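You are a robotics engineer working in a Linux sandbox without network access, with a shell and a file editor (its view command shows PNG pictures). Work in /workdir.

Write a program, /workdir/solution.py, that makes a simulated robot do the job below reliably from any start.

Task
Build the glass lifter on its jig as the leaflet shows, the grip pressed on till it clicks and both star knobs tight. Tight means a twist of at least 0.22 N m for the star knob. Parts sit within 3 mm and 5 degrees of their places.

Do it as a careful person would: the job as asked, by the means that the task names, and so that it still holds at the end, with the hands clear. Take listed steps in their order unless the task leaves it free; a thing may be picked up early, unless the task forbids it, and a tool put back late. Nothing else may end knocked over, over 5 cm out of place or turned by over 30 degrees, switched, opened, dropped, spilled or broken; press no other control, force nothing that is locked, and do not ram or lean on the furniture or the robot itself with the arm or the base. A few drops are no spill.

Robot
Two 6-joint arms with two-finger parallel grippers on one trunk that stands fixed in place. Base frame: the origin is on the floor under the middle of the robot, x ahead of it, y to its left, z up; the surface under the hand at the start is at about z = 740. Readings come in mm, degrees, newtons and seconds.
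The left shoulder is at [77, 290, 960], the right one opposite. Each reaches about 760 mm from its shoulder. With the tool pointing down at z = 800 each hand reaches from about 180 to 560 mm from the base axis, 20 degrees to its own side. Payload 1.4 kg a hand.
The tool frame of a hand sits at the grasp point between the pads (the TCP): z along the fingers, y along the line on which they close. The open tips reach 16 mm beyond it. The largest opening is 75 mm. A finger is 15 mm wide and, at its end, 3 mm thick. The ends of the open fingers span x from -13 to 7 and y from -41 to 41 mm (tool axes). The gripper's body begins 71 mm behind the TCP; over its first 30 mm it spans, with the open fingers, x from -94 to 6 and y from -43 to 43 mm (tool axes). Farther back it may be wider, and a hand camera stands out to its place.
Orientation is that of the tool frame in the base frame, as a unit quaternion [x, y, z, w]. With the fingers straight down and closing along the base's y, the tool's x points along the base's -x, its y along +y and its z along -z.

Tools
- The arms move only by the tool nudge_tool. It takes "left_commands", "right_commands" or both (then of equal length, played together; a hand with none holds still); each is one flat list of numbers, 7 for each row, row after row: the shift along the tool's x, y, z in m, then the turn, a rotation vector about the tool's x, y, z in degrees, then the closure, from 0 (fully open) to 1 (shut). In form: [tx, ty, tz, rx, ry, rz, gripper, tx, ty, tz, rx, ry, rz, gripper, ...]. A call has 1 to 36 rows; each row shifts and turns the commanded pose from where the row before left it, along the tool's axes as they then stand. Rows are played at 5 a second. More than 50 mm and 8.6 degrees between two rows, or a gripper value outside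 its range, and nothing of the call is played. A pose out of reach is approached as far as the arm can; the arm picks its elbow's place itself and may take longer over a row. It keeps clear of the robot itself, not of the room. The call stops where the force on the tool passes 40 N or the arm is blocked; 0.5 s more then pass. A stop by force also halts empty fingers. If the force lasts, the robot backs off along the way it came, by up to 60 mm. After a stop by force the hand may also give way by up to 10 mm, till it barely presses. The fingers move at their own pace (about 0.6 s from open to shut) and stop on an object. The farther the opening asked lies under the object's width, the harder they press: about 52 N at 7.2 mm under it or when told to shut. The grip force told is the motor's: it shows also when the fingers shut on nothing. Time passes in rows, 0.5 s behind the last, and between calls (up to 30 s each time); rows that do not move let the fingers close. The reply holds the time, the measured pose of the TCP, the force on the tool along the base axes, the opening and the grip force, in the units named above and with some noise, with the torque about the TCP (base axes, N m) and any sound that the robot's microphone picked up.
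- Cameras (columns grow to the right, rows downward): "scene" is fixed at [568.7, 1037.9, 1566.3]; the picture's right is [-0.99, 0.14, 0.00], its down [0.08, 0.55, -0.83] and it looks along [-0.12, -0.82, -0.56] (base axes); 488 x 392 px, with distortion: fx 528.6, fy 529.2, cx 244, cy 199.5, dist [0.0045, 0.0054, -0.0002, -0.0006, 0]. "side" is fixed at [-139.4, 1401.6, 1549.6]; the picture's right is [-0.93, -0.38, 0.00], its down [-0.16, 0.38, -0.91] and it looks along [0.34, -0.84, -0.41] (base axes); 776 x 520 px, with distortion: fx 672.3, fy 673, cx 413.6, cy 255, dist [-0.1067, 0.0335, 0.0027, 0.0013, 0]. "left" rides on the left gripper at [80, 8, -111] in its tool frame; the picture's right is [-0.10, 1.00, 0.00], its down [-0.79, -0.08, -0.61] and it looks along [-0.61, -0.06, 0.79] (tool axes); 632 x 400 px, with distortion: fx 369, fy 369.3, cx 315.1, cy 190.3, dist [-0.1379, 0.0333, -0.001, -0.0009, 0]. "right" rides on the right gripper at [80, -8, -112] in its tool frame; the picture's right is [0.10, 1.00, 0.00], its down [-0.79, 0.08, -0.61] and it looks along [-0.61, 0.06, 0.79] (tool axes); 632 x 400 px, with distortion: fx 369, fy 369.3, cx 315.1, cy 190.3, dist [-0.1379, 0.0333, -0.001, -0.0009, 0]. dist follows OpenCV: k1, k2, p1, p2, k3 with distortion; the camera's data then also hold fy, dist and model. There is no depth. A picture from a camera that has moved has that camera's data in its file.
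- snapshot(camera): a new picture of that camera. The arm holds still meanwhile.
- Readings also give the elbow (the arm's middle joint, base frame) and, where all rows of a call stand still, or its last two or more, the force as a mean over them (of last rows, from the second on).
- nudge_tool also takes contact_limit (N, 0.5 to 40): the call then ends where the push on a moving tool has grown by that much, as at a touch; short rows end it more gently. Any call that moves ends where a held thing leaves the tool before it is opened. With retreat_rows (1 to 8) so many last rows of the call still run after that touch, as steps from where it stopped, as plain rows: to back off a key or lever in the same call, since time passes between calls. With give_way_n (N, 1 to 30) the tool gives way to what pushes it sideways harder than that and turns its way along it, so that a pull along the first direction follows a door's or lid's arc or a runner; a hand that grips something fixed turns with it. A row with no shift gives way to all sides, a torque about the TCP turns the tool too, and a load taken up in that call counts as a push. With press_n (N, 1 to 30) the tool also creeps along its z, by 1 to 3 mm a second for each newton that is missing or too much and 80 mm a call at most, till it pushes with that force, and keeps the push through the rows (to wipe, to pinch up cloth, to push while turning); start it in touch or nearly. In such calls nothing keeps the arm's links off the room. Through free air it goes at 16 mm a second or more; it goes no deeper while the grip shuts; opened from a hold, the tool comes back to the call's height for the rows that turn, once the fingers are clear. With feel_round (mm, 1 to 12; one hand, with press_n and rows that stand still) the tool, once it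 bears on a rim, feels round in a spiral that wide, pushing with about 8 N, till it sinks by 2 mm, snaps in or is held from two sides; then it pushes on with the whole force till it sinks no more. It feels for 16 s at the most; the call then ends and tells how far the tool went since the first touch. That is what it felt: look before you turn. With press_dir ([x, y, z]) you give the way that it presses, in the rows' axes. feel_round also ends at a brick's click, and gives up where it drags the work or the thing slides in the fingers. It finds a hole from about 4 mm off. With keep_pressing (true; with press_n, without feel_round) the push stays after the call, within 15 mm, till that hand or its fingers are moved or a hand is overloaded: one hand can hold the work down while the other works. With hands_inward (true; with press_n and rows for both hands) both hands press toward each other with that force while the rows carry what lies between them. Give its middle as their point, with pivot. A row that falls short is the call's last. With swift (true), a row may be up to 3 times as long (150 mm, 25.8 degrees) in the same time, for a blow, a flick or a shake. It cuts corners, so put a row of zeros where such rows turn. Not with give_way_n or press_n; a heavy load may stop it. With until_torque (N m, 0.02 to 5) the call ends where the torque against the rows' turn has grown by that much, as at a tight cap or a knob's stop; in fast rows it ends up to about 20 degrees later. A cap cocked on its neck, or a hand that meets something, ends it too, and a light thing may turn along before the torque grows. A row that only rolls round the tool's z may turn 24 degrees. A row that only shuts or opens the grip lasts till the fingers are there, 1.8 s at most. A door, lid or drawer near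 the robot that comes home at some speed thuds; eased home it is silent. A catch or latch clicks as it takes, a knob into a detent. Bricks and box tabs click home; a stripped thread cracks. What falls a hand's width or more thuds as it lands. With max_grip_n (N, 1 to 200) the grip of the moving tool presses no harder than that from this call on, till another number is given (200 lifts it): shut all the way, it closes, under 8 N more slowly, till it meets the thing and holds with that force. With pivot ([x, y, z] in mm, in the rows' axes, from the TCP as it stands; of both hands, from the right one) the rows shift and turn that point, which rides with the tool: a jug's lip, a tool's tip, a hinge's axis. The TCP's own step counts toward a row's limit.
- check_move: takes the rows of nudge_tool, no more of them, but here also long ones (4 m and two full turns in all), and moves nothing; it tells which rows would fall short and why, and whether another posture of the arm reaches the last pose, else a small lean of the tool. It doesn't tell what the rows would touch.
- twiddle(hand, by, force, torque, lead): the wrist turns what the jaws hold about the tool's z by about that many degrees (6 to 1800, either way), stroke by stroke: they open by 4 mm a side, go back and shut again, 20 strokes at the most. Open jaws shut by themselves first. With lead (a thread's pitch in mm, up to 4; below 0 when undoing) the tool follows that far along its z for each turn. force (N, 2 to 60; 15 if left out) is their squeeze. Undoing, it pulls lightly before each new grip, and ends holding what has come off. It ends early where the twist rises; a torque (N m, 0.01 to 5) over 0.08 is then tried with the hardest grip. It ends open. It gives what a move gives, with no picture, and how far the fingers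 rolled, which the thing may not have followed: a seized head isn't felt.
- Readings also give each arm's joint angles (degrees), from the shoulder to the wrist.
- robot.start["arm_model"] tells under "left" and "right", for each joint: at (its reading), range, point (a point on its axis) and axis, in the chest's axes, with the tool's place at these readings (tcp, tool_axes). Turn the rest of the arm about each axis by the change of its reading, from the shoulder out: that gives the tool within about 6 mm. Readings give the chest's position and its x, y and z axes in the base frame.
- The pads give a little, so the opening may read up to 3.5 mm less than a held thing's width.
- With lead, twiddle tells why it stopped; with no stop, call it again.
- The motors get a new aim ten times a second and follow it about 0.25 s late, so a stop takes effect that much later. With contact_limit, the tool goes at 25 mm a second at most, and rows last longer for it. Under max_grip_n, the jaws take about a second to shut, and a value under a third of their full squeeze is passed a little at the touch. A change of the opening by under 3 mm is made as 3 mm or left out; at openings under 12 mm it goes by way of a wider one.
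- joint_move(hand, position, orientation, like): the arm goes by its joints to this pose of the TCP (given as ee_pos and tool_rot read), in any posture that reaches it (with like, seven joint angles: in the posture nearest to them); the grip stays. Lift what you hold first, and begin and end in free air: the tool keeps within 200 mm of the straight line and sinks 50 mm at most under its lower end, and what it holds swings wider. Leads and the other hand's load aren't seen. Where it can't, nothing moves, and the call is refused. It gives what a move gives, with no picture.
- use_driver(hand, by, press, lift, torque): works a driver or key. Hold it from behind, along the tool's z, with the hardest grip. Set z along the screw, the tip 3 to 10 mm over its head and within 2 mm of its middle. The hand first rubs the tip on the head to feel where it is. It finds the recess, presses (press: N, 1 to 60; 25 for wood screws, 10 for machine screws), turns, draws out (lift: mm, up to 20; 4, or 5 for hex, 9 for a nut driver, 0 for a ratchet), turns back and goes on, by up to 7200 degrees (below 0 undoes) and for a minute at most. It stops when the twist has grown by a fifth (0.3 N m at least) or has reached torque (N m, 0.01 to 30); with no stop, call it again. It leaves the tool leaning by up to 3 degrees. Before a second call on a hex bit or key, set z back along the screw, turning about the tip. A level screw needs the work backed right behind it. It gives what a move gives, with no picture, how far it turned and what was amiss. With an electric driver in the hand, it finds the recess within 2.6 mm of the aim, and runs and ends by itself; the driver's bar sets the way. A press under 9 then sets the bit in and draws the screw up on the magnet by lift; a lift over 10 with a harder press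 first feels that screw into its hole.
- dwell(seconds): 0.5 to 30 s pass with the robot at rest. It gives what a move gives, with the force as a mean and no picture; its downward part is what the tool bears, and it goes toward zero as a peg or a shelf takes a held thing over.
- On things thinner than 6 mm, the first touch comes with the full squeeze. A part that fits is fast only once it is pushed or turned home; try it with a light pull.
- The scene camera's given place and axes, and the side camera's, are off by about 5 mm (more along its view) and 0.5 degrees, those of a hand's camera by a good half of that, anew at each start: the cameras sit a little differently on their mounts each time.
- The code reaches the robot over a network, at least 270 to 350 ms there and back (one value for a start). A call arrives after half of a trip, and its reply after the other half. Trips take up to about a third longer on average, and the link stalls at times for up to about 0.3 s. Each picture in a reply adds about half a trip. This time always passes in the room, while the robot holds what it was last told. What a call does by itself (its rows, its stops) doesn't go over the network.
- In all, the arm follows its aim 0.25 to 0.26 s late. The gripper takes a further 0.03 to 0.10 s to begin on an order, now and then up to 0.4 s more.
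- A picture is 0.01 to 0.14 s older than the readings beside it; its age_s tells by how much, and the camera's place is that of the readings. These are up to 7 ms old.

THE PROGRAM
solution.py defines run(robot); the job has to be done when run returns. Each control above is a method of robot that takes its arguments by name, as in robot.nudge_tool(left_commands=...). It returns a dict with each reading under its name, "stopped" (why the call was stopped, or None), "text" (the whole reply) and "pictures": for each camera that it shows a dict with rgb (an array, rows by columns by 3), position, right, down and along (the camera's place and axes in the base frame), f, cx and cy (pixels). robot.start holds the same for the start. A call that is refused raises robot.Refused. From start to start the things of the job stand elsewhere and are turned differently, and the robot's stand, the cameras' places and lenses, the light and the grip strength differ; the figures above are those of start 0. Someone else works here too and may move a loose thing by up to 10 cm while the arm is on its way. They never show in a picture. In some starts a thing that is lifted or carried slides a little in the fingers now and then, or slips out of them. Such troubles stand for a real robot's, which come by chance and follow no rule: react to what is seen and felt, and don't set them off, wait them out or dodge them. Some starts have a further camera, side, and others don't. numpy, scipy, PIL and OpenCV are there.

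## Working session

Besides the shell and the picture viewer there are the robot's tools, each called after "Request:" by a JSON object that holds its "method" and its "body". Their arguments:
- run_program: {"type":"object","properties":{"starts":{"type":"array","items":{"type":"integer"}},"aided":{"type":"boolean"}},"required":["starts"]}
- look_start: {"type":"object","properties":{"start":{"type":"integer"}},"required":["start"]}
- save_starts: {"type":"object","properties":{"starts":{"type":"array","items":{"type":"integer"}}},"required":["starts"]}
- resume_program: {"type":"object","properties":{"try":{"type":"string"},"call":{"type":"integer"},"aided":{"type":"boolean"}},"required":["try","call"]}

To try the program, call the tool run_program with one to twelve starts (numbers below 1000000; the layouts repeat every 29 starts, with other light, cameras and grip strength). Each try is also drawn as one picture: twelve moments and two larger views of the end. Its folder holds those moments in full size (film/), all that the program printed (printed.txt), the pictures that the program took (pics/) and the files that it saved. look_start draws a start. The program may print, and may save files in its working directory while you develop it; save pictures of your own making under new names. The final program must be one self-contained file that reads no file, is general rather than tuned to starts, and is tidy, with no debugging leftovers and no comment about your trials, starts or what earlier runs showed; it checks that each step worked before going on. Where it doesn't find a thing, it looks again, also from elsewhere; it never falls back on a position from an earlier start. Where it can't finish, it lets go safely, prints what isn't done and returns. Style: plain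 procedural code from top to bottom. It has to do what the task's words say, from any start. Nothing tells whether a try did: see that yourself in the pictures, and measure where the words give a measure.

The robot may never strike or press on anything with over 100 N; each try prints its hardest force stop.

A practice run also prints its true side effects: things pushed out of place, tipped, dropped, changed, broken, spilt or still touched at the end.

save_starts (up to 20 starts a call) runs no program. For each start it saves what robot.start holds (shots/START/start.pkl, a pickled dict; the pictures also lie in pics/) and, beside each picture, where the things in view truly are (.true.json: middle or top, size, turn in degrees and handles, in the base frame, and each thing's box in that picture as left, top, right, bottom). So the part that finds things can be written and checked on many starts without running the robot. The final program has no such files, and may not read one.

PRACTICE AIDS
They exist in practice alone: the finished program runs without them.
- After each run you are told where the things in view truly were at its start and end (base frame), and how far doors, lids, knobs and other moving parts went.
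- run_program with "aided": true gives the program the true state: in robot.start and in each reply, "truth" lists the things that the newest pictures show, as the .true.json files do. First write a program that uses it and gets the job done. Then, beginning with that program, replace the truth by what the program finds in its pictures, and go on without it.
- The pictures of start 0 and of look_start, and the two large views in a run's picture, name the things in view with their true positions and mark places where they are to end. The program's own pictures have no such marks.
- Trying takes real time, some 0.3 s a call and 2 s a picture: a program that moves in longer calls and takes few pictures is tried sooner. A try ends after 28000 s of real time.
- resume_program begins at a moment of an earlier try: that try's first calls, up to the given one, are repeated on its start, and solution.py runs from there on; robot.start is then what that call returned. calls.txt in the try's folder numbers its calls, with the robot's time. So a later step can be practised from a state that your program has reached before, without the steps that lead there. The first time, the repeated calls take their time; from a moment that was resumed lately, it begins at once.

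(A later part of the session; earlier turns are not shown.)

```bash
cd /workdir && cat src/30_motion.py src/40_vision.py
```

```text
# ------------------------------------------------------------------ moving the soft arm

STIFFNESS = np.radians([80.0, 80.0, 80.0, 10.0, 10.0, 10.0])
FRICTION = np.array([0.5, 1.7, 1.1, 1.2, 1.05, 1.0])
BREAKAWAY = np.array([0.8, 1.8, 1.05, 1.2, 1.3, 1.0])
BIAS = np.array([0.0, -0.3, -0.3, 0.1, 0.0, 0.0])
JOINTS = np.arange(6)
JOINT_SETS = np.array(list(itertools.product((False, True), repeat=6)))


def note(reply):
    """Takes in the readings of a reply. The links follow the motors with a little play."""
    for h in HANDS:
        arm = ARM[h]
        arm['q'] = read_joints(reply, h)
        arm['link'] = np.clip(arm.get('link', arm['q']), arm['q'] - PLAY, arm['q'] + PLAY)
        arm['width'] = reply[h + '_width']
    STATE['reply'] = reply
    return reply


def give(h, q, force, torque=(0, 0, 0)):
    """How far the aim must lead the joints for the tool to exert a force and a torque (N, N m)."""
    P, A, T = chain(h, q)
    return (np.cross(A, T[:3, 3] - P) @ force / 1000 + A @ np.asarray(torque, float)) / STIFFNESS


def neutral(h, q):
    """The aim at which friction holds each joint in the middle of its band."""
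    return q + ARM[h]['drag'].mean(0) + give(h, q, ARM[h]['weight'] * UP)


def play(h, aims, widths=None, **options):
    """Sends a list of joint aims as rows."""
    arm = ARM[h]
    widths = [arm['asked']] * len(aims) if widths is None else widths
    aims, widths = list(aims), list(widths)
    for k in range(len(aims))[::-1]:
        last = aims[k - 1] if k else arm['aim']
        step = untwist(inv(forward(h, last)) @ forward(h, aims[k]))
        n = int(max(np.linalg.norm(step[:3]) / 42, np.linalg.norm(step[3:]) / 7.6)) + 1
        aims[k:k + 1], widths[k:k + 1] = np.linspace(last, aims[k], n + 1)[1:], [widths[k]] * n
    poses = [forward(h, a) for a in (arm['aim'], *aims)]
    rows = [[*(untwist(inv(A) @ B) / [1000, 1000, 1000, 1, 1, 1]), 1 - w / OPEN]
            for A, B, w in zip(poses, poses[1:], widths)]
    for first in range(0, len(rows), 36):
        chunk = rows[first:first + 36]
        reply = note(STATE['robot'].nudge_tool(**{h + '_commands': np.ravel(chunk).tolist()}, **options))
        arm['aim'], arm['asked'] = aims[first + len(chunk) - 1], widths[first + len(chunk) - 1]
        if reply['stopped']:
            log(h, 'stopped:', reply['stopped'])  #D
            anchor(h)
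            break
    return reply


def anchor(h):
    """Sets the aim to a known value where the arm stands, after a call that moved it by itself."""
    arm = ARM[h]
    aim = neutral(h, arm['q'])
    T = forward(h, aim)
    like = np.insert(aim * [-SIDE[h], 1, 1, 1, SIDE[h], SIDE[h]] + [0, 0, 90, 90, 90, 0], 2, 0)
    note(STATE['robot'].joint_move(hand=h, position=T[:3, 3].tolist(), like=like.tolist(),
                                   orientation=Rotation.from_matrix(T[:3, :3]).as_quat().tolist()))
    arm['aim'] = aim


def paced(h, path, pace):
    """Spreads rows along a joint path, about pace mm each, easing in and out."""
    path = np.array(path)
    moves = np.array([untwist(inv(forward(h, a)) @ forward(h, b)) for a, b in zip(path, path[1:])])
    steps = np.max([np.linalg.norm(moves[:, :3], axis=1), 4.5 * np.linalg.norm(moves[:, 3:], axis=1),
                    4.5 * np.abs(np.diff(path, axis=0)).max(1)], 0)
    length = np.r_[0, np.cumsum(steps + 1e-6)]
    n = int(np.ceil(length[-1] / pace)) + 2
    speed = np.minimum(np.minimum(np.arange(n) + 0.7, np.arange(n)[::-1] + 0.4), 2.5)
    at = np.cumsum(speed) / speed.sum() * length[-1]
    return np.column_stack([np.interp(at, length, path[:, j]) for j in JOINTS])


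def follow(h, path, pace=25.0, width=None, touching=False):
    """Runs along a joint path, leading each joint by its friction, and learns that friction."""
    arm = ARM[h]
    stops = paced(h, [arm['q'], *path], pace)
    way = np.diff(np.vstack([arm['q'], stops]), axis=0)
    way = np.clip(way / np.linalg.norm(way, axis=1)[:, None].clip(1e-6) * 25, -1, 1)
    band = (arm['drag'][1] - arm['drag'][0]) / 2
    aims = [neutral(h, q) + band * w for q, w in zip(stops, way)]
    aims += [aims[-1]] * 2 + [neutral(h, stops[-1])]
    moved_far = np.abs(stops[-1] - stops[max(0, len(stops) - 7)]) > 1.0
    reply = play(h, aims, None if width is None else [width] * len(aims))
    miss = arm['q'] - stops[-1]
    if not touching and not reply['stopped'] and np.abs(miss).max() < 1.5:
        arm['drag'][(way[-1] > 0).astype(int), JOINTS] -= 0.5 * miss * (moved_far & (np.abs(way[-1]) == 1))
    log(h, 'follow miss', miss, way[-1].round(1), len(aims))  #D
    return reply


def straight(h, goal, slack=4.0):
    """The joint path on which the tool goes straight to a pose, or None."""
    start = tool_pose(h)
    n = 2 + int(np.abs(untwist(inv(start) @ goal)).max() / 6)
    path = [joints_for(h, between(start, goal, s), slack) for s in np.linspace(0, 1, n)]
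    if any(q is None for q in path):
        return None
    lead = PLAY * np.clip((path[-1] - path[-2]) / 0.05, -1, 1)
    return [q + lead for q in path[1:]]


def go_straight(h, goal, pace=8.0, width=None):
    path = straight(h, goal)
    if path is None:
        raise Failed('a pose is out of reach')
    return follow(h, path, pace, width)


def pulse(h, step):
    """Moves joints by small steps: a short push past their friction, then back to rest."""
    arm = ARM[h]
    before, way = arm['q'], np.sign(step)
    side = (way > 0).astype(int)
    push = np.abs(step) + arm['breakaway'][side, JOINTS]
    out = neutral(h, before) + way * push
    play(h, [out, out, neutral(h, before + step)])
    gone = (arm['q'] - before) * way
    change = np.where(gone > 0.03, 0.6 * (np.abs(step) - gone), np.minimum(np.abs(step), 0.15) + 0.08)
    arm['breakaway'][side, JOINTS] += np.clip(change, -0.4, 0.4) * np.abs(way)
    arm['breakaway'] = np.clip(arm['breakaway'], 0.3 * BREAKAWAY, BREAKAWAY + 1.0)
    log(h, 'pulse', step, '->', arm['q'] - before)  #D


def error_of(h, goal, point):
    """What a point of the tool, and the tool's turn, still lack to a pose (world axes)."""
    T = tool_pose(h)
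    return np.r_[apply(goal, point) - apply(T, point), rotvec(goal[:3, :3] @ T[:3, :3].T)]


def settle(h, goal, point, within, tries=10):
    """Pulses the tool onto a pose. within: the allowed level, height, lean and turn errors at the tool's point."""
    arm = ARM[h]
    allowed = np.array(within, float)[[0, 0, 1, 2, 2, 3]]
    for _ in range(tries):
        error = error_of(h, goal, point) / allowed
        if error @ error < 1:
            return True
        places, axes, T = true_chain(h, arm['link'])
        J = levers(places, axes, apply(T, point)) / allowed[:, None]
        options = []
        for used in JOINT_SETS[1:]:
            K = J * used
            scatter = (K * K).sum(0)
            step = np.linalg.solve(K.T @ K + np.diag(0.05 * scatter + 1e-3), K.T @ error)
            options.append((((K @ step - error) ** 2).sum() + scatter @ (0.1 ** 2 + 0.05 * step ** 2), step))
        step = min(options, key=lambda option: option[0])[1]
        step = np.where(np.abs(step) > 0.01, arm['link'] + step + PLAY * np.sign(step) - arm['q'], 0)
        pulse(h, np.clip(step, -2.5, 2.5))
    error = error_of(h, goal, point) / allowed
    return error @ error < 1


def set_fingers(h, width, rows, **options):
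    """Opens or shuts the fingers while the arm rests."""
    play(h, [ARM[h]['aim']] * rows, [width] * rows, **options)
    return ARM[h]['width']


# ------------------------------------------------------------------ fitting shapes to pictures

def project(p, X):
    """Pixels of points that are given in the camera's frame."""
    z = np.maximum(X[..., 2], 1e-3)
    x, y = X[..., 0] / z, X[..., 1] / z
    k1, k2, p1, p2, k3 = p['dist']
    r2 = np.minimum(x * x + y * y, 2.5)
    k = 1 + r2 * (k1 + r2 * (k2 + r2 * k3))
    return np.stack([p['f'] * (x * k + 2 * p1 * x * y + p2 * (r2 + 2 * x * x)) + p['cx'],
                     p['fy'] * (y * k + p1 * (r2 + 2 * y * y) + 2 * p2 * x * y) + p['cy']], -1)


def sample(image, u):
    u = np.clip(u, -9, 9999).astype(np.float32)
    return cv2.remap(image, u[..., 0], u[..., 1], cv2.INTER_LINEAR, borderMode=cv2.BORDER_REPLICATE)


def camera_pose(p):
    return true_chain(p['hand'], p['link'])[2] @ ARM[p['hand']]['mount']


def cover(p, T, pieces, grow):
    """The pixels that convex pieces hide; T is their pose in the camera's frame."""
    mask = np.zeros(p['image'].shape[:2], np.uint8)
    for corners in pieces:
        if len(corners) < 12:
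            corners = np.vstack([corners, *[(corners + np.roll(corners, k, 0)) / 2 for k in range(1, 5)]])
        X = apply(T, corners)
        X = X[X[:, 2] > 10]
        if len(X) > 2 and (np.hypot(X[:, 0], X[:, 1]) / X[:, 2]).min() < 1.5:
            cv2.fillConvexPoly(mask, cv2.convexHull(np.clip(project(p, X), -3000, 3000).round().astype(np.int32)), 1)
    return cv2.dilate(mask, cv2.getStructuringElement(cv2.MORPH_ELLIPSE, (2 * grow + 1, 2 * grow + 1)))


def mask_hand(p):
    p['mask'] = cover(p, inv(ARM[p['hand']]['mount']), hand_pieces(p['hand'], p['width']), 3)


def develop(h, raw):
    """Prepares a hand camera's picture: colours balanced on the blue table, the gripper masked."""
    arm = ARM[h]
    image = cv2.GaussianBlur(raw['rgb'].astype(np.float32), (0, 0), 0.6)
    p = {key: raw[key] for key in ('f', 'fy', 'cx', 'cy', 'dist')}
    p.update(hand=h, link=arm['link'], width=arm['width'], image=image)
    mask_hand(p)
    free = image[p['mask'] == 0] + 6
    blue = free[(free[:, 2] > 1.12 * free[:, 0]) & (free[:, 2] > free[:, 1]) & (free[:, 2] > 60)]
    if len(blue) > 4000 or (len(blue) > 200 and 'table' not in arm):
        arm['table'] = np.median(blue, 0)
    table = arm.get('table', TABLE_COLOUR)
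    p['image'] = (image * TABLE_COLOUR / table).astype(np.float32)
    return p


def snapshot(h):
    return develop(h, STATE['robot'].snapshot(camera=h)['pictures'][h])


def in_view(p, X, u, mask):
    rows, columns = mask.shape
    ok = (X[..., 2] > 20) & (np.hypot(X[..., 0], X[..., 1]) < 1.35 * X[..., 2])
    ok &= (u[..., 0] > 3) & (u[..., 0] < columns - 4) & (u[..., 1] > 3) & (u[..., 1] < rows - 4)
    ok[ok] = mask[u[ok][:, 1].round().astype(int), u[ok][:, 0].round().astype(int)] == 0
    return ok


def edges_in_picture(p, T, shape, mask, blockers=()):
    """The edges that show, their places in the camera's frame, their pixels and their outward normals."""
    E = outline(shape, inv(T)[:3, 3])
    X = apply(T, E[:, POINT])
    u = project(p, X)
    ok = in_view(p, X, u, mask)
    for pose, other in blockers:
        ok[ok] = ~crossings(other, apply(inv(pose), X[ok]), inv(pose)[:3, 3])[0]
    E, X, u = E[ok], X[ok], u[ok]
    along, out = (project(p, X + 0.05 * E[:, columns] @ T[:3, :3].T) - u for columns in (ALONG, OUT))
    n = unit(np.c_[along[:, 1], -along[:, 0]])
    return E, X, u, n * np.where((n * out).sum(1) < 0, -1, 1)[:, None], ok.mean() if len(ok) else 0.0


def contrast(kind, outer, inner, ground):
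    """The step in colour across edges. A grey part is told from its ground by hue, so that shadows do not count."""
    step, kind = outer - inner, kind[:, None]
    warmth = (ground[..., 0] - ground[..., 2]) / (ground.mean(2) + 10)
    strength = np.where((kind == GREY) & (warmth > 0.2), step @ GREY_ON_WOOD, (step * TINT[kind]).sum(2))
    unknown = (kind == ANY) | ((kind == GREY) & (warmth > -0.13) & (warmth <= 0.2))
    return np.where(unknown, np.sqrt((step ** 2).mean(2)), strength)


def response(p, u, n, kind, offsets):
    """Edge strength at half-pixel offsets along the normals."""
    s = np.r_[offsets[0] - np.arange(4, 0, -1) / 2, offsets, offsets[-1] + np.arange(1, 5) / 2]
    at, side = u[:, None] + s[None, :, None] * n[:, None], 1.2 * np.c_[-n[:, 1], n[:, 0]][:, None]
    profile = sum(sample(p['image'], at + k * side) for k in (-1, 0, 1)) / 3
    tinted = (profile * TINT[kind][:, None]).sum(2)
    line = 0.75 * (tinted[:, 8:] + tinted[:, :-8]) - 1.5 * tinted[:, 4:-4] - 0.45 * np.abs(tinted[:, 8:] - tinted[:, :-8])
    strength = contrast(kind, profile[:, 6:-2], profile[:, 2:-6], profile[:, -2:].mean(1, keepdims=True))
    strength = np.where(np.isin(kind, (DARK_LINE, LIGHT_LINE))[:, None], line, strength)
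    return strength / (0.04 * profile.mean((1, 2)) + 4)[:, None]


def peaks(strength, offsets):
    """The three strongest edges along each normal: offsets and strengths."""
    middle = strength[:, 1:-1]
    tops = np.where((middle >= strength[:, :-2]) & (middle > strength[:, 2:]) & (middle > 0.45), middle, 0)
    k, i = np.argsort(-tops, 1)[:, :3], np.arange(len(strength))[:, None]
    a, b, c = (strength[i, k + d] for d in range(3))
    return offsets[k + 1] + 0.5 * np.clip(0.5 * (a - c) / np.minimum(a - 2 * b + c, -1e-6), -1, 1), tops[i, k]


def fit(p, expected, shape, sigma, T=None, reaches=(8, 4, 2.5), mask=None, blockers=()):
    """Fits a shape's pose in the camera's frame. sigma: how far it may be from the expected pose, in its own axes."""
    mask = p['mask'] if mask is None else mask
    prior = np.diag(1 / np.square(np.array(sigma, float))) if np.ndim(sigma) == 1 else sigma
    T = expected if T is None else T
    for reach in reaches:
        E, X, u, n, share = edges_in_picture(p, T, shape, mask, blockers)
        if len(E) < 8:
            return dict(T=T, score=0.0, count=0, share=share)
        offsets = np.arange(-reach, reach + 0.1, 0.5)
        strength = response(p, u, n, E[:, KIND].astype(int), offsets)
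        strength[sample(mask, u[:, None] + offsets[None, :, None] * n[:, None]) > 0] = 0
        found, power = peaks(strength, offsets)
        G = np.stack([((project(p, X + 0.01 * axis) - u) * n).sum(1) / 0.01 for axis in T[:3, :3].T], 1)
        J = np.c_[G, np.radians(np.cross(E[:, POINT], G))]
        worth = power / (power + 1.5) * np.sqrt(power / (power.max(1, keepdims=True) + 1e-9))
        d, off_prior, i = np.zeros(6), untwist(inv(expected) @ T), np.arange(len(E))
        for soft in np.geomspace(0.6 * reach, max(0.5, 0.15 * reach), 6):
            w = worth / (1 + ((found - (J @ d)[:, None]) / soft) ** 2 / 2) ** 2
            k = w.argmax(1)
            weighted = J * (w[i, k] * E[:, WEIGHT] / (0.5 + 0.3 * soft) ** 2)[:, None]
            H, pull = weighted.T @ J, weighted.T @ found[i, k]
            d = np.linalg.solve(H + prior, pull - prior @ off_prior)
        T = T @ twist(d)
    good = (np.abs(found[i, k] - J @ d) < np.maximum(1.0, 0.5 * p['f'] / X[:, 2])) & (power[i, k] > 0.7)
    return dict(T=T, H=H, pull=pull - H @ d, edges=E, good=good, count=int(good.sum()), share=share,
                score=float(good @ E[:, WEIGHT] / E[:, WEIGHT].sum()))


def slide(p, T, shape, radius, step=2.0, mask=None, blockers=()):
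    """The best shift of a shape across the picture, within a radius in pixels, and how well it matches there."""
    mask = p['mask'] if mask is None else mask
    E, X, u, n, _ = edges_in_picture(p, T, shape, 0 * mask, blockers)
    if len(E) < 8:
        return T, 0.0
    span = np.arange(-radius, radius + 0.1, step)
    shifts = np.stack(np.meshgrid(span, span), -1).reshape(-1, 2)
    image = cv2.GaussianBlur(p['image'], (0, 0), 0.6 * step)
    at, across, kind = u[:, None] + shifts, n[:, None] * (0.5 + 0.6 * step), E[:, KIND].astype(int)
    A, B, C = (sample(image, at + k * across) for k in (1, -1, 0))
    a, b, c = ((v * TINT[kind][:, None]).sum(2) for v in (A, B, C))
    line = 2 * (a + b - 2 * c) - np.abs(a - b)
    strength = np.where(np.isin(kind, (DARK_LINE, LIGHT_LINE))[:, None], line, contrast(kind, A, B, A)).clip(0)
    match = E[:, WEIGHT] @ np.where(sample(mask, at) > 0, 0.1, strength / (strength + 20)) / E[:, WEIGHT].sum()
    best = shifts[match.argmax()] / p['f'] * X[:, 2].mean()
    return shift([*best, 0]) @ T, match.max()


def spin(p, T, shape, angles, mask=None, blockers=()):
    """The pose, among turns about the shape's own axis, whose edges show most strongly."""
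    mask = p['mask'] if mask is None else mask
    poses, matches = [T @ frame(rz(a)) for a in angles], []
    for pose in poses:
        E, _, u, n, _ = edges_in_picture(p, pose, shape, mask, blockers)
        power = response(p, u, n, E[:, KIND].astype(int), np.arange(-1, 1.1, 0.5)).max(1).clip(0) if len(E) else 0
        matches.append((E[:, WEIGHT] * (power / (power + 2) - 0.3)).sum())
    return poses[int(np.argmax(matches))]


# ------------------------------------------------------------------ calibration

TABLE_COLOUR = np.array([110.0, 130.0, 160.0])
ARM_MEAN = np.r_[0, -0.8, -0.5, np.zeros(9)]
ARM_SPREAD = np.array([1.5, 1.0, 1.2, 2.0, 2.0, 3.0, 2.0, 3.0, 1.0, 0.25, 0.3, 0.01])


def fit_mount(h, pictures):
    """Finds how a camera sits on its gripper, from the outline of the fingers."""
    arm = ARM[h]
    stated = inv(arm['stated mount'])
    prior = adjoint(stated).T @ np.diag(1 / np.square([3, 3, 3, 0.3, 0.3, 0.3])) @ adjoint(stated)
    views = [(p, finger_edges(h, p['width']), 0 * p['mask']) for p in pictures]
    starts = [fit(p, stated, shape, prior, slide(p, stated, shape, 26, 2, blank)[0], (12, 8, 5, 3), blank)
              for p, shape, blank in views]
    T = max(starts, key=lambda m: m['count'])['T']
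    for reach in (5, 3, 2.5):
        fits = [fit(p, T, shape, [1e-3] * 6, None, (reach,), blank) for p, shape, blank in views]
        fits = [m for m in fits if m['count']]
        pull = sum(m['pull'] for m in fits) - prior @ untwist(inv(stated) @ T)
        T = T @ twist(np.linalg.solve(sum(m['H'] for m in fits) + prior, pull))
    arm['mount'] = inv(T)
    log(h, 'mount', untwist(stated @ arm['mount']), np.array([m['score'] for m in fits]))  #D
    for p in pictures:
        mask_hand(p)


def calibrate():
    """Fits the errors of the arms' joints and bases, and the jig's place, to all sightings of the jig."""
    n = len(ARM_SPREAD)
    lift = np.zeros(2 * n + 3)
    lift[[8, n + 8]] = 4.0
    prior = np.linalg.inv(np.diag(np.r_[ARM_SPREAD, ARM_SPREAD, 100, 100, 30] ** 2) + np.outer(lift, lift))
    for _ in range(3):
        jig = STATE['jig']
        A, b = prior.copy(), -prior @ np.r_[ARM['left']['errors'] - ARM_MEAN, ARM['right']['errors'] - ARM_MEAN, 0, 0, 0]
        for h, link, seen, spread in STATE['sightings']:
            places, axes, T = true_chain(h, link)
            placed = T @ ARM[h]['mount'] @ seen
            half_turn = frame(rz(180 * (placed[:3, 0] @ jig[:3, 0] < 0)))
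            placed = placed @ half_turn
            miss = np.r_[jig[:3, 3] - placed[:3, 3], rotvec(jig[:3, :3] @ placed[:3, :3].T)]
            joints, about_jig = levers(places, axes, jig[:3, 3]), shift(-jig[:3, 3])
            J, k = np.zeros((6, 2 * n + 3)), n * HANDS.index(h)
            J[:, k:k + n] = np.c_[joints, adjoint(about_jig @ shift(shoulder(h)))]
            J[[0, 1, 5], [-3, -2, -1]] = -1
            turn = adjoint(frame(jig[:3, :3]) @ half_turn)
            W = np.linalg.inv(turn @ spread @ turn.T + 0.08 ** 2 * joints @ joints.T + np.diag([0.04] * 3 + [4e-4] * 3))
            W /= 1 + miss @ W @ miss / 30
            A += J.T @ W @ J
            b += J.T @ W @ miss
        d = np.linalg.solve(A, b)
        ARM['left']['errors'] = ARM['left']['errors'] + d[:n]
        ARM['right']['errors'] = ARM['right']['errors'] + d[n:2 * n]
        STATE['jig'] = frame(rz(yaw_of(jig) + d[-1]), jig[:3, 3] + [d[-3], d[-2], 0])


def record_sighting(p, m):
    """Keeps a good fit of the jig for the calibration."""
    if m['score'] > 0.7 and m['count'] > 80:
        STATE['sightings'].append((p['hand'], p['link'], m['T'], 4 * np.linalg.inv(m['H'] + 1e-4 * np.eye(6))))
        return True
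    return False
```

```bash
cd /workdir && cat src/50_find.py src/60_plan.py
```

```text
# ------------------------------------------------------------------ finding the parts

CELL = 2.0
CORNER = np.array([130.0, -780.0])
GRID = CORNER + CELL * np.stack(np.meshgrid(np.arange(390), np.arange(690), indexing='ij'), -1)
HUES = dict(table=(0, 0), grey=(0.37, 0.16), wood=(0.92, 0.54), yellow=(1.44, 1.05), red=(1.68, 0.33))
# colour, height of the face that shows it, width of the clear margin around the part, turns to try
LOOKS = dict(jig=('warm', 0, 20, range(0, 180, 6)), body=('warm', 15, 14, range(0, 180, 6)),
             pad=('grey', 5, 12, [0]), spring=('grey', 7, 10, [0]), grip=('dark', 8, 10, range(0, 180, 10)),
             knob=('red', 14, 10, [0]))
TURNS = dict(pad=np.arange(0, 360, 4), knob=np.arange(-24, 25, 4))
COUNT = dict(pad=2, spring=2, body=1, grip=1, knob=2)


def colours(p):
    """How much each pixel looks like each material, from 0 to 1."""
    if 'colours' not in p:
        light = np.log((cv2.GaussianBlur(p['image'], (0, 0), 0.9) + 6) / TABLE_COLOUR).astype(np.float32)
        u, v = light[..., 0] - light[..., 2], light[..., 1] - light[..., 2]
        nearest = np.argmin([(u - a) ** 2 + 2 * (v - b) ** 2 for a, b in HUES.values()], 0)
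        maps = {name: (nearest == k).astype(np.float32) for k, name in enumerate(HUES)}
        maps['grey'] = np.clip((u - 0.08) / 0.16, 0, 1) * (nearest < 2)
        maps['dark'] = maps['grey'] * np.clip(1 - 3 * light.mean(2), 0, 1)
        maps['warm'] = maps['wood'] + maps['yellow']
        maps['white'] = ((nearest == 1) & (light.mean(2) > 0)).astype(np.float32)
        p['colours'] = maps
    return p['colours']


def from_above(p, places, height, images, mask=None, farthest=620.0):
    """Lays images onto level places at a height. Gives them, and which places the picture shows."""
    X = apply(inv(camera_pose(p)), np.dstack([places, np.full(places.shape[:2], height)]))
    u = project(p, X)
    seen = in_view(p, X, u, p['mask'] if mask is None else mask) & (np.linalg.norm(X, axis=2) < farthest)
    return [sample(image, u) for image in images], seen.astype(np.float32)


def footprint(kind, T, size, corner):
    """The cells that a part covers."""
    cells = np.zeros(size, np.uint8)
    for corners in SHAPE[kind]['corners']:
        hull = cv2.convexHull(((apply(T, corners)[:, 1::-1] - corner[::-1]) / CELL * 16).round().astype(np.int32))
        cv2.fillConvexPoly(cells, hull, 1, shift=4)
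    return cells


def grown(cells, mm):
    n = 2 * int(round(mm / CELL)) + 1
    return cv2.dilate(cells, cv2.getStructuringElement(cv2.MORPH_ELLIPSE, (n, n)))


def candidates(p, kind, floor, near=None, radius=0.0, most=4):
    """Places where the colours suggest a part, best first."""
    colour, height, margin, turns = LOOKS[kind]
    half = int((max(np.linalg.norm(c[:, :2], axis=1).max() for c in SHAPE[kind]['corners']) + margin + 6) / CELL)
    stride = 3 if half > 60 else 1
    half -= half % stride
    places = GRID[::stride, ::stride]
    if near is not None:
        span = np.arange(-(radius + half * CELL), radius + half * CELL, stride * CELL)
        places = near[:2] + np.dstack(np.meshgrid(span, span, indexing='ij'))
    (own, table), seen = from_above(p, places, floor + height, [colours(p)[colour], colours(p)['table']])
    matches = []
    for turn in turns:
        inside = footprint(kind, frame(rz(turn)), (2 * half + 1,) * 2, -half * CELL * np.ones(2))
        around = grown(inside, margin + 4) - grown(inside, 4)
        terms = (2 * own - 1, inside[::stride, ::stride]), (0.5 * table - 1.5 * own, around[::stride, ::stride])
        matches.append(sum(cv2.filter2D(a * seen, -1, k / np.float32(k.sum()), borderType=0) for a, k in terms))
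    best, match, found = np.argmax(matches, 0), np.max(matches, 0), []
    if near is not None:
        match[np.linalg.norm(places - near[:2], axis=2) > radius] = 0
    while len(found) < most and match.max() > 0.4:
        cell = np.unravel_index(match.argmax(), match.shape)
        found.append((frame(rz(turns[best[cell]]), [*places[cell], floor]), match[cell]))
        match[np.linalg.norm(places - places[cell], axis=2) < CELL * half] = 0
    return found


def match_part(p, kind, T, level=(1.5, 0.7), search=8.0, turns=(), mask=None, blockers=()):
    """Fits a part that rests near a pose. level: how well its height and lean are known. Adds the world pose."""
    camera, shape = camera_pose(p), SHAPE[kind]
    expected = inv(camera) @ T
    sigma = [2 * search, 2 * search, level[0], level[1], level[1], 0.01 if kind == 'spring' else 15]
    radius = np.clip(search * p['f'] / max(expected[2, 3], 80), 4, 60)
    swings = (-5, -2.5, 0, 2.5, 5) if kind in ('body', 'grip') and search > 5 else (0,)
    start = max((slide(p, expected @ frame(rz(a)), shape, radius, max(1.0, radius / 12), mask, blockers)
                 for a in swings), key=lambda tried: tried[1])[0]
    ray = start[:3, 3]
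    start[:3, 3] = ray * (expected[:3, 2] @ expected[:3, 3]) / (expected[:3, 2] @ ray)
    m = fit(p, expected, shape, sigma, start, (9, 5, 3) if kind in ('jig', 'body') else (5, 3), mask, blockers)
    if len(turns):
        start = spin(p, m['T'], shape, turns, mask, blockers)
        m = fit(p, start, shape, sigma, None, (3,), mask, blockers)
    m = fit(p, frame(expected[:3, :3] @ rz(yaw_of(inv(expected) @ m['T'])), expected[:3, 3]), shape, sigma, m['T'],
            (2.5,), mask, blockers)
    return dict(m, kind=kind, pose=camera @ m['T'])


def find(p, kind, near=None, radius=0.0, floor=TABLE):
    """The parts of a kind that a picture shows, best first."""
    found = [dict(match_part(p, kind, T, turns=TURNS.get(kind, ())), colour=colour)
             for T, colour in candidates(p, kind, floor, near, radius)]
    return sorted(found, key=lambda m: -m['score'])


def find_jig(pictures):
    """Finds the jig in the pictures and calibrates the arms on it."""
    for p in pictures:
        for T, _ in candidates(p, 'jig', JIG_TOP, most=1):
            m = match_part(p, 'jig', T, (20, 4), 20)
            log('jig', p['hand'], m['pose'][:3, 3], m['score'], m['count'], m['share'])  #D
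            if m['share'] > 0.6 and record_sighting(p, m) and 'jig' not in STATE:
                STATE['jig'] = frame(rz(yaw_of(m['pose']) % 180), [*m['pose'][:2, 3], JIG_TOP])
    if 'jig' not in STATE:
        return False
    for level, search in (((8, 2), 20), ((3, 1), 6)):
        calibrate()
        STATE['sightings'] = []
        for p in pictures:
            record_sighting(p, match_part(p, 'jig', STATE['jig'], level, search))
    calibrate()
    return True


def evidence(m):
    """How surely a match is the part: above 0.3 is good."""
    return max(0.0, m['score'] - 0.45) / 0.45 * m['colour'] * min(1.0, m['share'] + 0.1)


def take_stock(pictures, kind):
    """The loose parts of a kind that the pictures agree on, surest first."""
    groups = []
    for m in sorted((m for p in pictures for m in find(p, kind)), key=evidence, reverse=True):
        group = next((g for g in groups if apart(g[0]['pose'], m['pose']) < 18), None)
        if group is not None:
            group.append(m)
        elif evidence(m) > 0.3:
            groups.append([m])
    groups.sort(key=lambda g: -sum(map(evidence, g)))
    log('stock', kind, [(g[0]['pose'][:2, 3].round(), round(sum(map(evidence, g)), 1)) for g in groups])  #D
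    return [dict(kind=kind, pose=agreed_pose(g)) for g in groups]


def agreed_pose(matches):
    """The level pose that most of the matches share."""
    period = SYMMETRY[matches[0]['kind']] or 360
    weights = np.array([evidence(m) * (m['count'] / m['T'][2, 3]) for m in matches])
    yaws = np.array([yaw_of(m['pose']) for m in matches])
    agree = np.abs(wrap(yaws[:, None] - yaws, period)) < 6
    place = weights @ np.array([m['pose'][:3, 3] for m in matches]) / weights.sum()
    return frame(rz(yaws[(agree @ weights + 0.01 * weights).argmax()]), place)


def map_room(pictures):
    """Maps the bare table, and how high whatever else stands on it may be. The leaflet leans back from its foot."""
    bare, shown, white = (np.zeros(GRID.shape[:2], np.float32) for _ in range(3))
    for p in pictures:
        (table, paper), seen = from_above(p, GRID, TABLE, [colours(p)['table'], colours(p)['white']], farthest=750)
        bare, shown, white = bare + seen * table, shown + seen, white + seen * paper
    bare = cv2.morphologyEx((bare > 0.5).astype(np.uint8), cv2.MORPH_OPEN, np.ones((3, 3), np.uint8))
    for thing in [*STATE['things'], dict(kind='jig', pose=STATE['jig'])]:
        bare |= grown(footprint(thing['kind'], thing['pose'], bare.shape, CORNER), 22)
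    blocked = ((1 - bare) * (shown > 0) * (GRID[..., 0] > STATE['jig'][0, 3] + 40)).astype(np.uint8)
    blocked = cv2.morphologyEx(blocked, cv2.MORPH_OPEN, np.ones((25, 25), np.uint8))
    paper = cv2.morphologyEx(blocked * (white > 0.4 * shown), cv2.MORPH_CLOSE, np.ones((41, 41), np.uint8))
    depth = np.cumsum(blocked, 0) * CELL
    leans = (paper * (depth < 40)).sum(0) > 10
    STATE['bare'] = bare
    heights = blocked * np.where(leans, np.minimum(10 + 1.45 * depth, 275), 275)
    STATE['room'] = TABLE + grown(heights.astype(np.float32), 10)


# ------------------------------------------------------------------ planning

ROUND = range(0, 360, 15)
# pinch: height of the pinched faces' middle; tips: lowest height of the finger tips; turns of the hand on the
# part; offsets along it; squeeze in N; slant: the pitch of the hand that costs one point
GRASP = dict(pad=dict(pinch=17, tips=9, width=12.0, turns=(0, 90, 180, 270), offsets=(0,), squeeze=200, slant=22),
             spring=dict(pinch=7.5, tips=2.5, width=24.9, turns=ROUND, offsets=(0,), squeeze=20, slant=22),
             body=dict(pinch=39.6, tips=26, width=21.7, turns=(0, 180), offsets=(0, -20, 20), squeeze=200, slant=15),
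             grip=dict(pinch=7.5, tips=2.5, width=29.0, turns=(0, 180), offsets=(0, -18, 18, -36), squeeze=30, slant=15),
             knob=dict(pinch=12.6, tips=4, width=41.0, turns=ROUND, offsets=(0,), squeeze=200, slant=15))
WEIGHT_OF = dict(pad=0.6, spring=0.0, body=2.0, grip=0.2, knob=0.2)
TOP = dict(pad=STUD_TOP, spring=SPRING_TOP, body=SHOULDER_TOP, grip=GRIP_TOP, knob=KNOB_TOP)
# the edge by which a part is drawn over the table: half its straight length, radius, height; height of the tips
HOOK = dict(pad=(0, 8.5, 22, 10), spring=(0, 12.5, 12.5, 4), body=(35, 11, 48, 36), grip=(35, 14.5, 13, 4),
            knob=(0, 20.5, 17, 5))
PITCHES = (0, 8, 16, 23, 29, 35, 40, -10, -20, -30)
GAP = 16.0
SHELF = 140.0


def hand_points(h, width):
    """Points on the outside of the gripper, its camera and the wrist, in the tool frame."""
    z = np.array([16, 11, 6, 0, -7, -14, -24, -36, -51, -68])
    back, thick = np.interp(-z, [-16, 14, 51, 68], [-9, -28, -53, -80]), np.interp(-z, [-16, 14, 51], [2, 6.5, 23])
    fingers = [(x, f * (width / 2 + y), level) for level, b, t in zip(z, back, thick)
               for x in (7.5, b / 2 + 3.75, b) for y in (0, t) for f in (1, -1)]
    wide = max(43, width / 2 + 23)
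    body = itertools.product(np.linspace(-94, 7, 5), np.linspace(-wide, wide, 5), (-69, -101))
    camera = itertools.product((35, 64, 96), 8 * SIDE[h] + np.array([-18, 0, 18]), (-94, -130))
    wrist = [circle(45, level, -44, 8) for level in (-140, -190, -240)]
    return np.vstack([fingers, list(body), list(camera), *wrist])


def load_points(kind):
    return np.vstack([corners[::max(1, len(corners) // 40)] for corners in SHAPE[kind]['corners']])


def map_at(cells, X):
    index = np.clip(((X[:, :2] - CORNER) / CELL).round().astype(int), 0, np.array(cells.shape) - 1)
    return cells[index[:, 0], index[:, 1]]


def clearance(X, ignore=(), most=25.0):
    """The least distance of points from the room, the jig and the parts."""
    least = min(most, (X[:, 2] - map_at(STATE['room'], X)).min())
    for thing in [*STATE['things'], dict(kind='jig', pose=STATE['jig'])]:
        if any(thing is other for other in ignore):
            continue
        shape, Y = SHAPE[thing['kind']], apply(inv(thing['pose']), X)
        for corners, planes in zip(shape['corners'], shape['planes']):
            near = Y[((Y > corners.min(0) - least) & (Y < corners.max(0) + least)).all(1)]
            if len(near):
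                least = min(least, (near @ planes[:, :3].T + planes[:, 3]).max(1).min())
        if least < 0:
            break
    return least


def grasp_pose(kind, turn, pitch, offset):
    """The tool's pose on a part."""
    g = GRASP[kind]
    depth = (g['pinch'] - g['tips'] - 8 * abs(np.sin(np.radians(pitch)))) / np.cos(np.radians(pitch))
    return frame(rz(turn)) @ pointing([offset, 0, g['pinch']], 0, pitch) @ shift([1, 0, depth - 16])


def off_shelf(h, q):
    """How far the hand stays in front of the robot's own shelf."""
    corners = [(96, -20, -130), (96, 20, -130), (96, -20, -94), (96, 20, -94), (-94, -45, -70), (-94, 45, -70),
               (7, -60, -70), (7, 60, -70)]
    return apply(forward(h, q), corners)[:, 0].min() - SHELF


def strain(h, poses):
    """The cost of the worst of some tool poses: high near the joints' limits, infinite out of reach."""
    worst = 0.0
    for T in poses:
        q = joints_for(h, T)
        if q is None or off_shelf(h, q) < 0:
            return np.inf
        margin = np.minimum(q - LOW, HIGH - q) / [20, 20, 25, 8, 30, 20]
        worst = max(worst, 1.5 * (np.clip(1 - margin, 0, 1) ** 2).sum() + (q[5] / 170) ** 2 + (q[0] / 70) ** 2)
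    return worst


def pose_cost(h, T, hover, width, ignore):
    """The cost of working at a tool pose that is reached from a hover pose."""
    cost = strain(h, (T, hover))
    if cost < np.inf:
        points = hand_points(h, width)
        free = clearance(np.vstack([apply(between(T, hover, s), points) for s in (0, 0.2, 0.5, 1)]), ignore)
        aside = clearance(apply(shift([0, 0, 7]) @ T, points), ignore)
        cost += np.inf if free < 1 else max(0, 9 - aside) / 3
    return cost


def backed_off(T, mm):
    return T @ shift([0, 0, -mm])


def raised(T, mm):
    return shift([0, 0, mm]) @ T


def hold_costs(h, thing, pose, taking):
    """The cost of each way to hold a part at a pose, by turn, pitch and offset."""
    kind = thing['kind']
    g = GRASP[kind]
    costs = np.zeros((len(g['turns']), len(PITCHES), len(g['offsets'])))
    for index in np.ndindex(costs.shape):
        T = pose @ grasp_pose(kind, g['turns'][index[0]], PITCHES[index[1]], g['offsets'][index[2]])
        costs[index] = pose_cost(h, T, backed_off(T, 55) if taking else raised(T, 55), g['width'] + GAP, [thing])
    return costs


def best_move(thing, goal, exact, taking=None):
    """The cheapest way to move a part to a goal in one go: cost, hand and grasp. exact: the goal is on the jig."""
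    kind, best = thing['kind'], (np.inf, None, None)
    g = GRASP[kind]
    for h in HANDS:
        take = hold_costs(h, thing, thing['pose'], True) if taking is None else taking[h]
        if take.min() == np.inf:
            continue
        put = hold_costs(h, thing, goal, False)
        awkward = (np.array(PITCHES)[:, None] / (g['slant'] if exact else 30)) ** 2 + (np.array(g['offsets']) / 25) ** 2
        costs = take + awkward + (put if kind == 'pad' else put.min(0))
        turn, pitch, offset = np.unravel_index(costs.argmin(), costs.shape)
        if costs.min() < best[0]:
            best = costs.min(), h, grasp_pose(kind, g['turns'][turn], PITCHES[pitch], g['offsets'][offset])
    return best


def elbow_room(thing):
    """For each cell, how far the bare table around it is free of all but this part."""
    free = STATE['bare'] * (STATE['room'] <= TABLE)
    for other in [*STATE['things'], dict(kind='jig', pose=STATE['jig'])]:
        if other is not thing:
            free = free * (1 - footprint(other['kind'], other['pose'], free.shape, CORNER))
    return cv2.distanceTransform(np.pad(free.astype(np.uint8), 1), cv2.DIST_L2, 5)[1:-1, 1:-1] * CELL


def free_spots(thing, goal):
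    """Places on the bare table where a part can be set down on its way to a goal, the handiest first."""
    size = np.linalg.norm(load_points(thing['kind'])[:, :2], axis=1).max()
    width = elbow_room(thing)
    reach = [[np.linalg.norm(GRID - shoulder(h)[:2], axis=2) if np.linalg.norm(T[:2, 3] - shoulder(h)[:2]) < 680 else 9e3
              + 0 * width for h in HANDS] for T in (thing['pose'], goal)]
    cost = sum((np.abs(np.array(pair) - 390).min(0) / 90) ** 2 for pair in reach)
    cost = cost + np.linalg.norm(GRID - goal[:2, 3], axis=2) / 400 + np.clip(size + 50 - width, 0, None) / 20
    cost[(width < size + 14) | (GRID[..., 0] < 250)] = np.inf
    spots = []
    while len(spots) < 4 and cost.min() < np.inf:
        spots.append(GRID[np.unravel_index(cost.argmin(), cost.shape)])
        cost[np.linalg.norm(GRID - spots[-1], axis=2) < 70] = np.inf
    return spots


def plan_move(thing, goal):
    """Plans a part's way to the jig: cost, hand, grasp, and a pose on the table if it has to be regripped there."""
    taking = {h: hold_costs(h, thing, thing['pose'], True) for h in HANDS}
    best = (*best_move(thing, goal, True, taking), None)
    if best[0] > 4.5 and min(costs.min() for costs in taking.values()) < np.inf:
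        turns = dict(pad=(0, 90, 180, 270), grip=(0, 45, 90, 135), body=(0,)).get(thing['kind'], (0,))
        for spot, turn in itertools.product(free_spots(thing, goal), turns):
            stop = frame(goal[:3, :3] @ rz(turn), [*spot, TABLE])
            cost, h, grasp = best_move(thing, stop, False, taking)
            if cost + 2 < best[0]:
                start, thing['pose'] = thing['pose'], stop
                cost += 2 + best_move(thing, goal, True)[0]
                thing['pose'] = start
                best = min(best, (cost, h, grasp, stop), key=lambda plan: plan[0])
    return best


def rake_pose(thing, R, pull):
    """Where shut fingers, turned as R, go down behind a part to draw it along."""
    T = thing['pose']
    half, radius, height, tips = HOOK[thing['kind']]
    slant = abs(T[:3, 0] @ pull) * (half > 0)
    depth = min((radius + 12 * slant) / np.sqrt(1.001 - slant ** 2), half + radius)
    corners = np.array([[-9, 0, 16], [7, 0, 16]]) @ R.T
    lowest = corners[:, 2].min()
    rise = max(0.0, (height - tips - corners[:, 2].mean() + lowest) / -R[2, 2])
    touch = R @ [-1 - 0.3 * rise, 0, 16 - rise]
    return frame(R, T[:3, 3] - (depth + 12) * pull - touch * [1, 1, 0] + (tips - lowest) * UP)


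def plan_rake(thing):
    """Plans how to draw a part nearer over the table: cost, hand, turn of the tool, way and length of the pull."""
    kind, pose, best = thing['kind'], thing['pose'], (np.inf, None, None, None, None)
    free, lengths, points = elbow_room(thing), np.arange(0, 161, 10.0), apply(pose, load_points(kind))
    for h, lean, roll, aside, swerve in itertools.product(HANDS, (20, 30, 38, 45, 51, 56, 61), range(-105, 106, 15),
                                                          (-20, 0, 20), (0, -12, 12)):
        out = (pose[:3, 3] - shoulder(h)) * [1, 1, 0]
        R = rz(np.degrees(np.arctan2(out[1], out[0])) + aside) @ ry(-lean) @ rz(roll) @ FLIP
        pull = rz(swerve) @ unit(R[:, 1] * [1, 1, 0]) * -np.sign(R[:, 1] @ out)
        slant = np.degrees(np.arcsin(abs(pose[:3, 0] @ pull))) * (HOOK[kind][0] > 0)
        start = rake_pose(thing, R, pull)
        if 38 < slant < 78 or strain(h, [start]) == np.inf:
            continue
        gaps = np.array([map_at(free, points + length * pull).min() for length in lengths])
        distances = np.linalg.norm(out + lengths[:, None] * pull, axis=1)
        worth = np.where(np.minimum.accumulate(gaps) >= min(gaps[0], 12), distances[0] - distances.clip(470), 0)
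        worth = worth / 12 - lengths / 100 - np.clip(24 - gaps, 0, None) / 8
        length = lengths[worth.argmax()]
        cost = (lean / 40) ** 2 + (swerve / 10) ** 2 + (min(slant, 30) / 18) ** 2 - worth.max()
        if length and cost < best[0]:
            cost += max(pose_cost(h, T, raised(T, 35), 0, [thing])
                        for T in (shift(s * pull) @ start for s in np.linspace(0, length + 8, 4)))
            best = min(best, (cost, h, R, pull, length), key=lambda plan: plan[0])
    return best


def route(h, goal, width):
    """A joint path to a tool pose that keeps the hand and its load clear, and as low as that allows."""
    arm = ARM[h]
    start, end = arm['q'], joints_for(h, goal, 4)
    if end is None:
        raise Failed('a pose is out of reach')
    points, ignore = np.vstack([hand_points(h, width), hand_points(h, arm['width'])]), []
    if arm['held']:
        points, ignore = np.vstack([points, apply(arm['in hand'], load_points(arm['held']['kind']))]), [arm['held']]
    tried = []
    for lift, tuck in itertools.product((0, 4, 8, 14, 22, 32), (0, 1)):
        up = np.array([0, -lift * (1 + tuck), lift * tuck * 1.2, lift * (1 - 0.2 * tuck), 0, 0])
        stops = [start, *(np.clip(q + up, np.minimum(LOW, q), np.maximum(HIGH, q)) for q in (start, end)), end]
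        legs = [np.linspace(a, b, 2 + int(np.abs(b - a).max() / 3))[1:] for a, b in zip(stops, stops[1:])]
        path = np.vstack(legs)
        free = [min(clearance(apply(true_chain(h, q)[2], points), ignore), off_shelf(h, q) + 16) for q in (start, *path)]
        tried.append((min(free) - min(16, free[0], free[-1]), path))
        if tried[-1][0] > -1.5:
            break
    spare, path = max(tried, key=lambda option: option[0])
    log(h, 'route', len(tried), spare)  #D
    if spare < -12:
        raise Failed('there is no clear way for the %s hand' % h)
    return path
```

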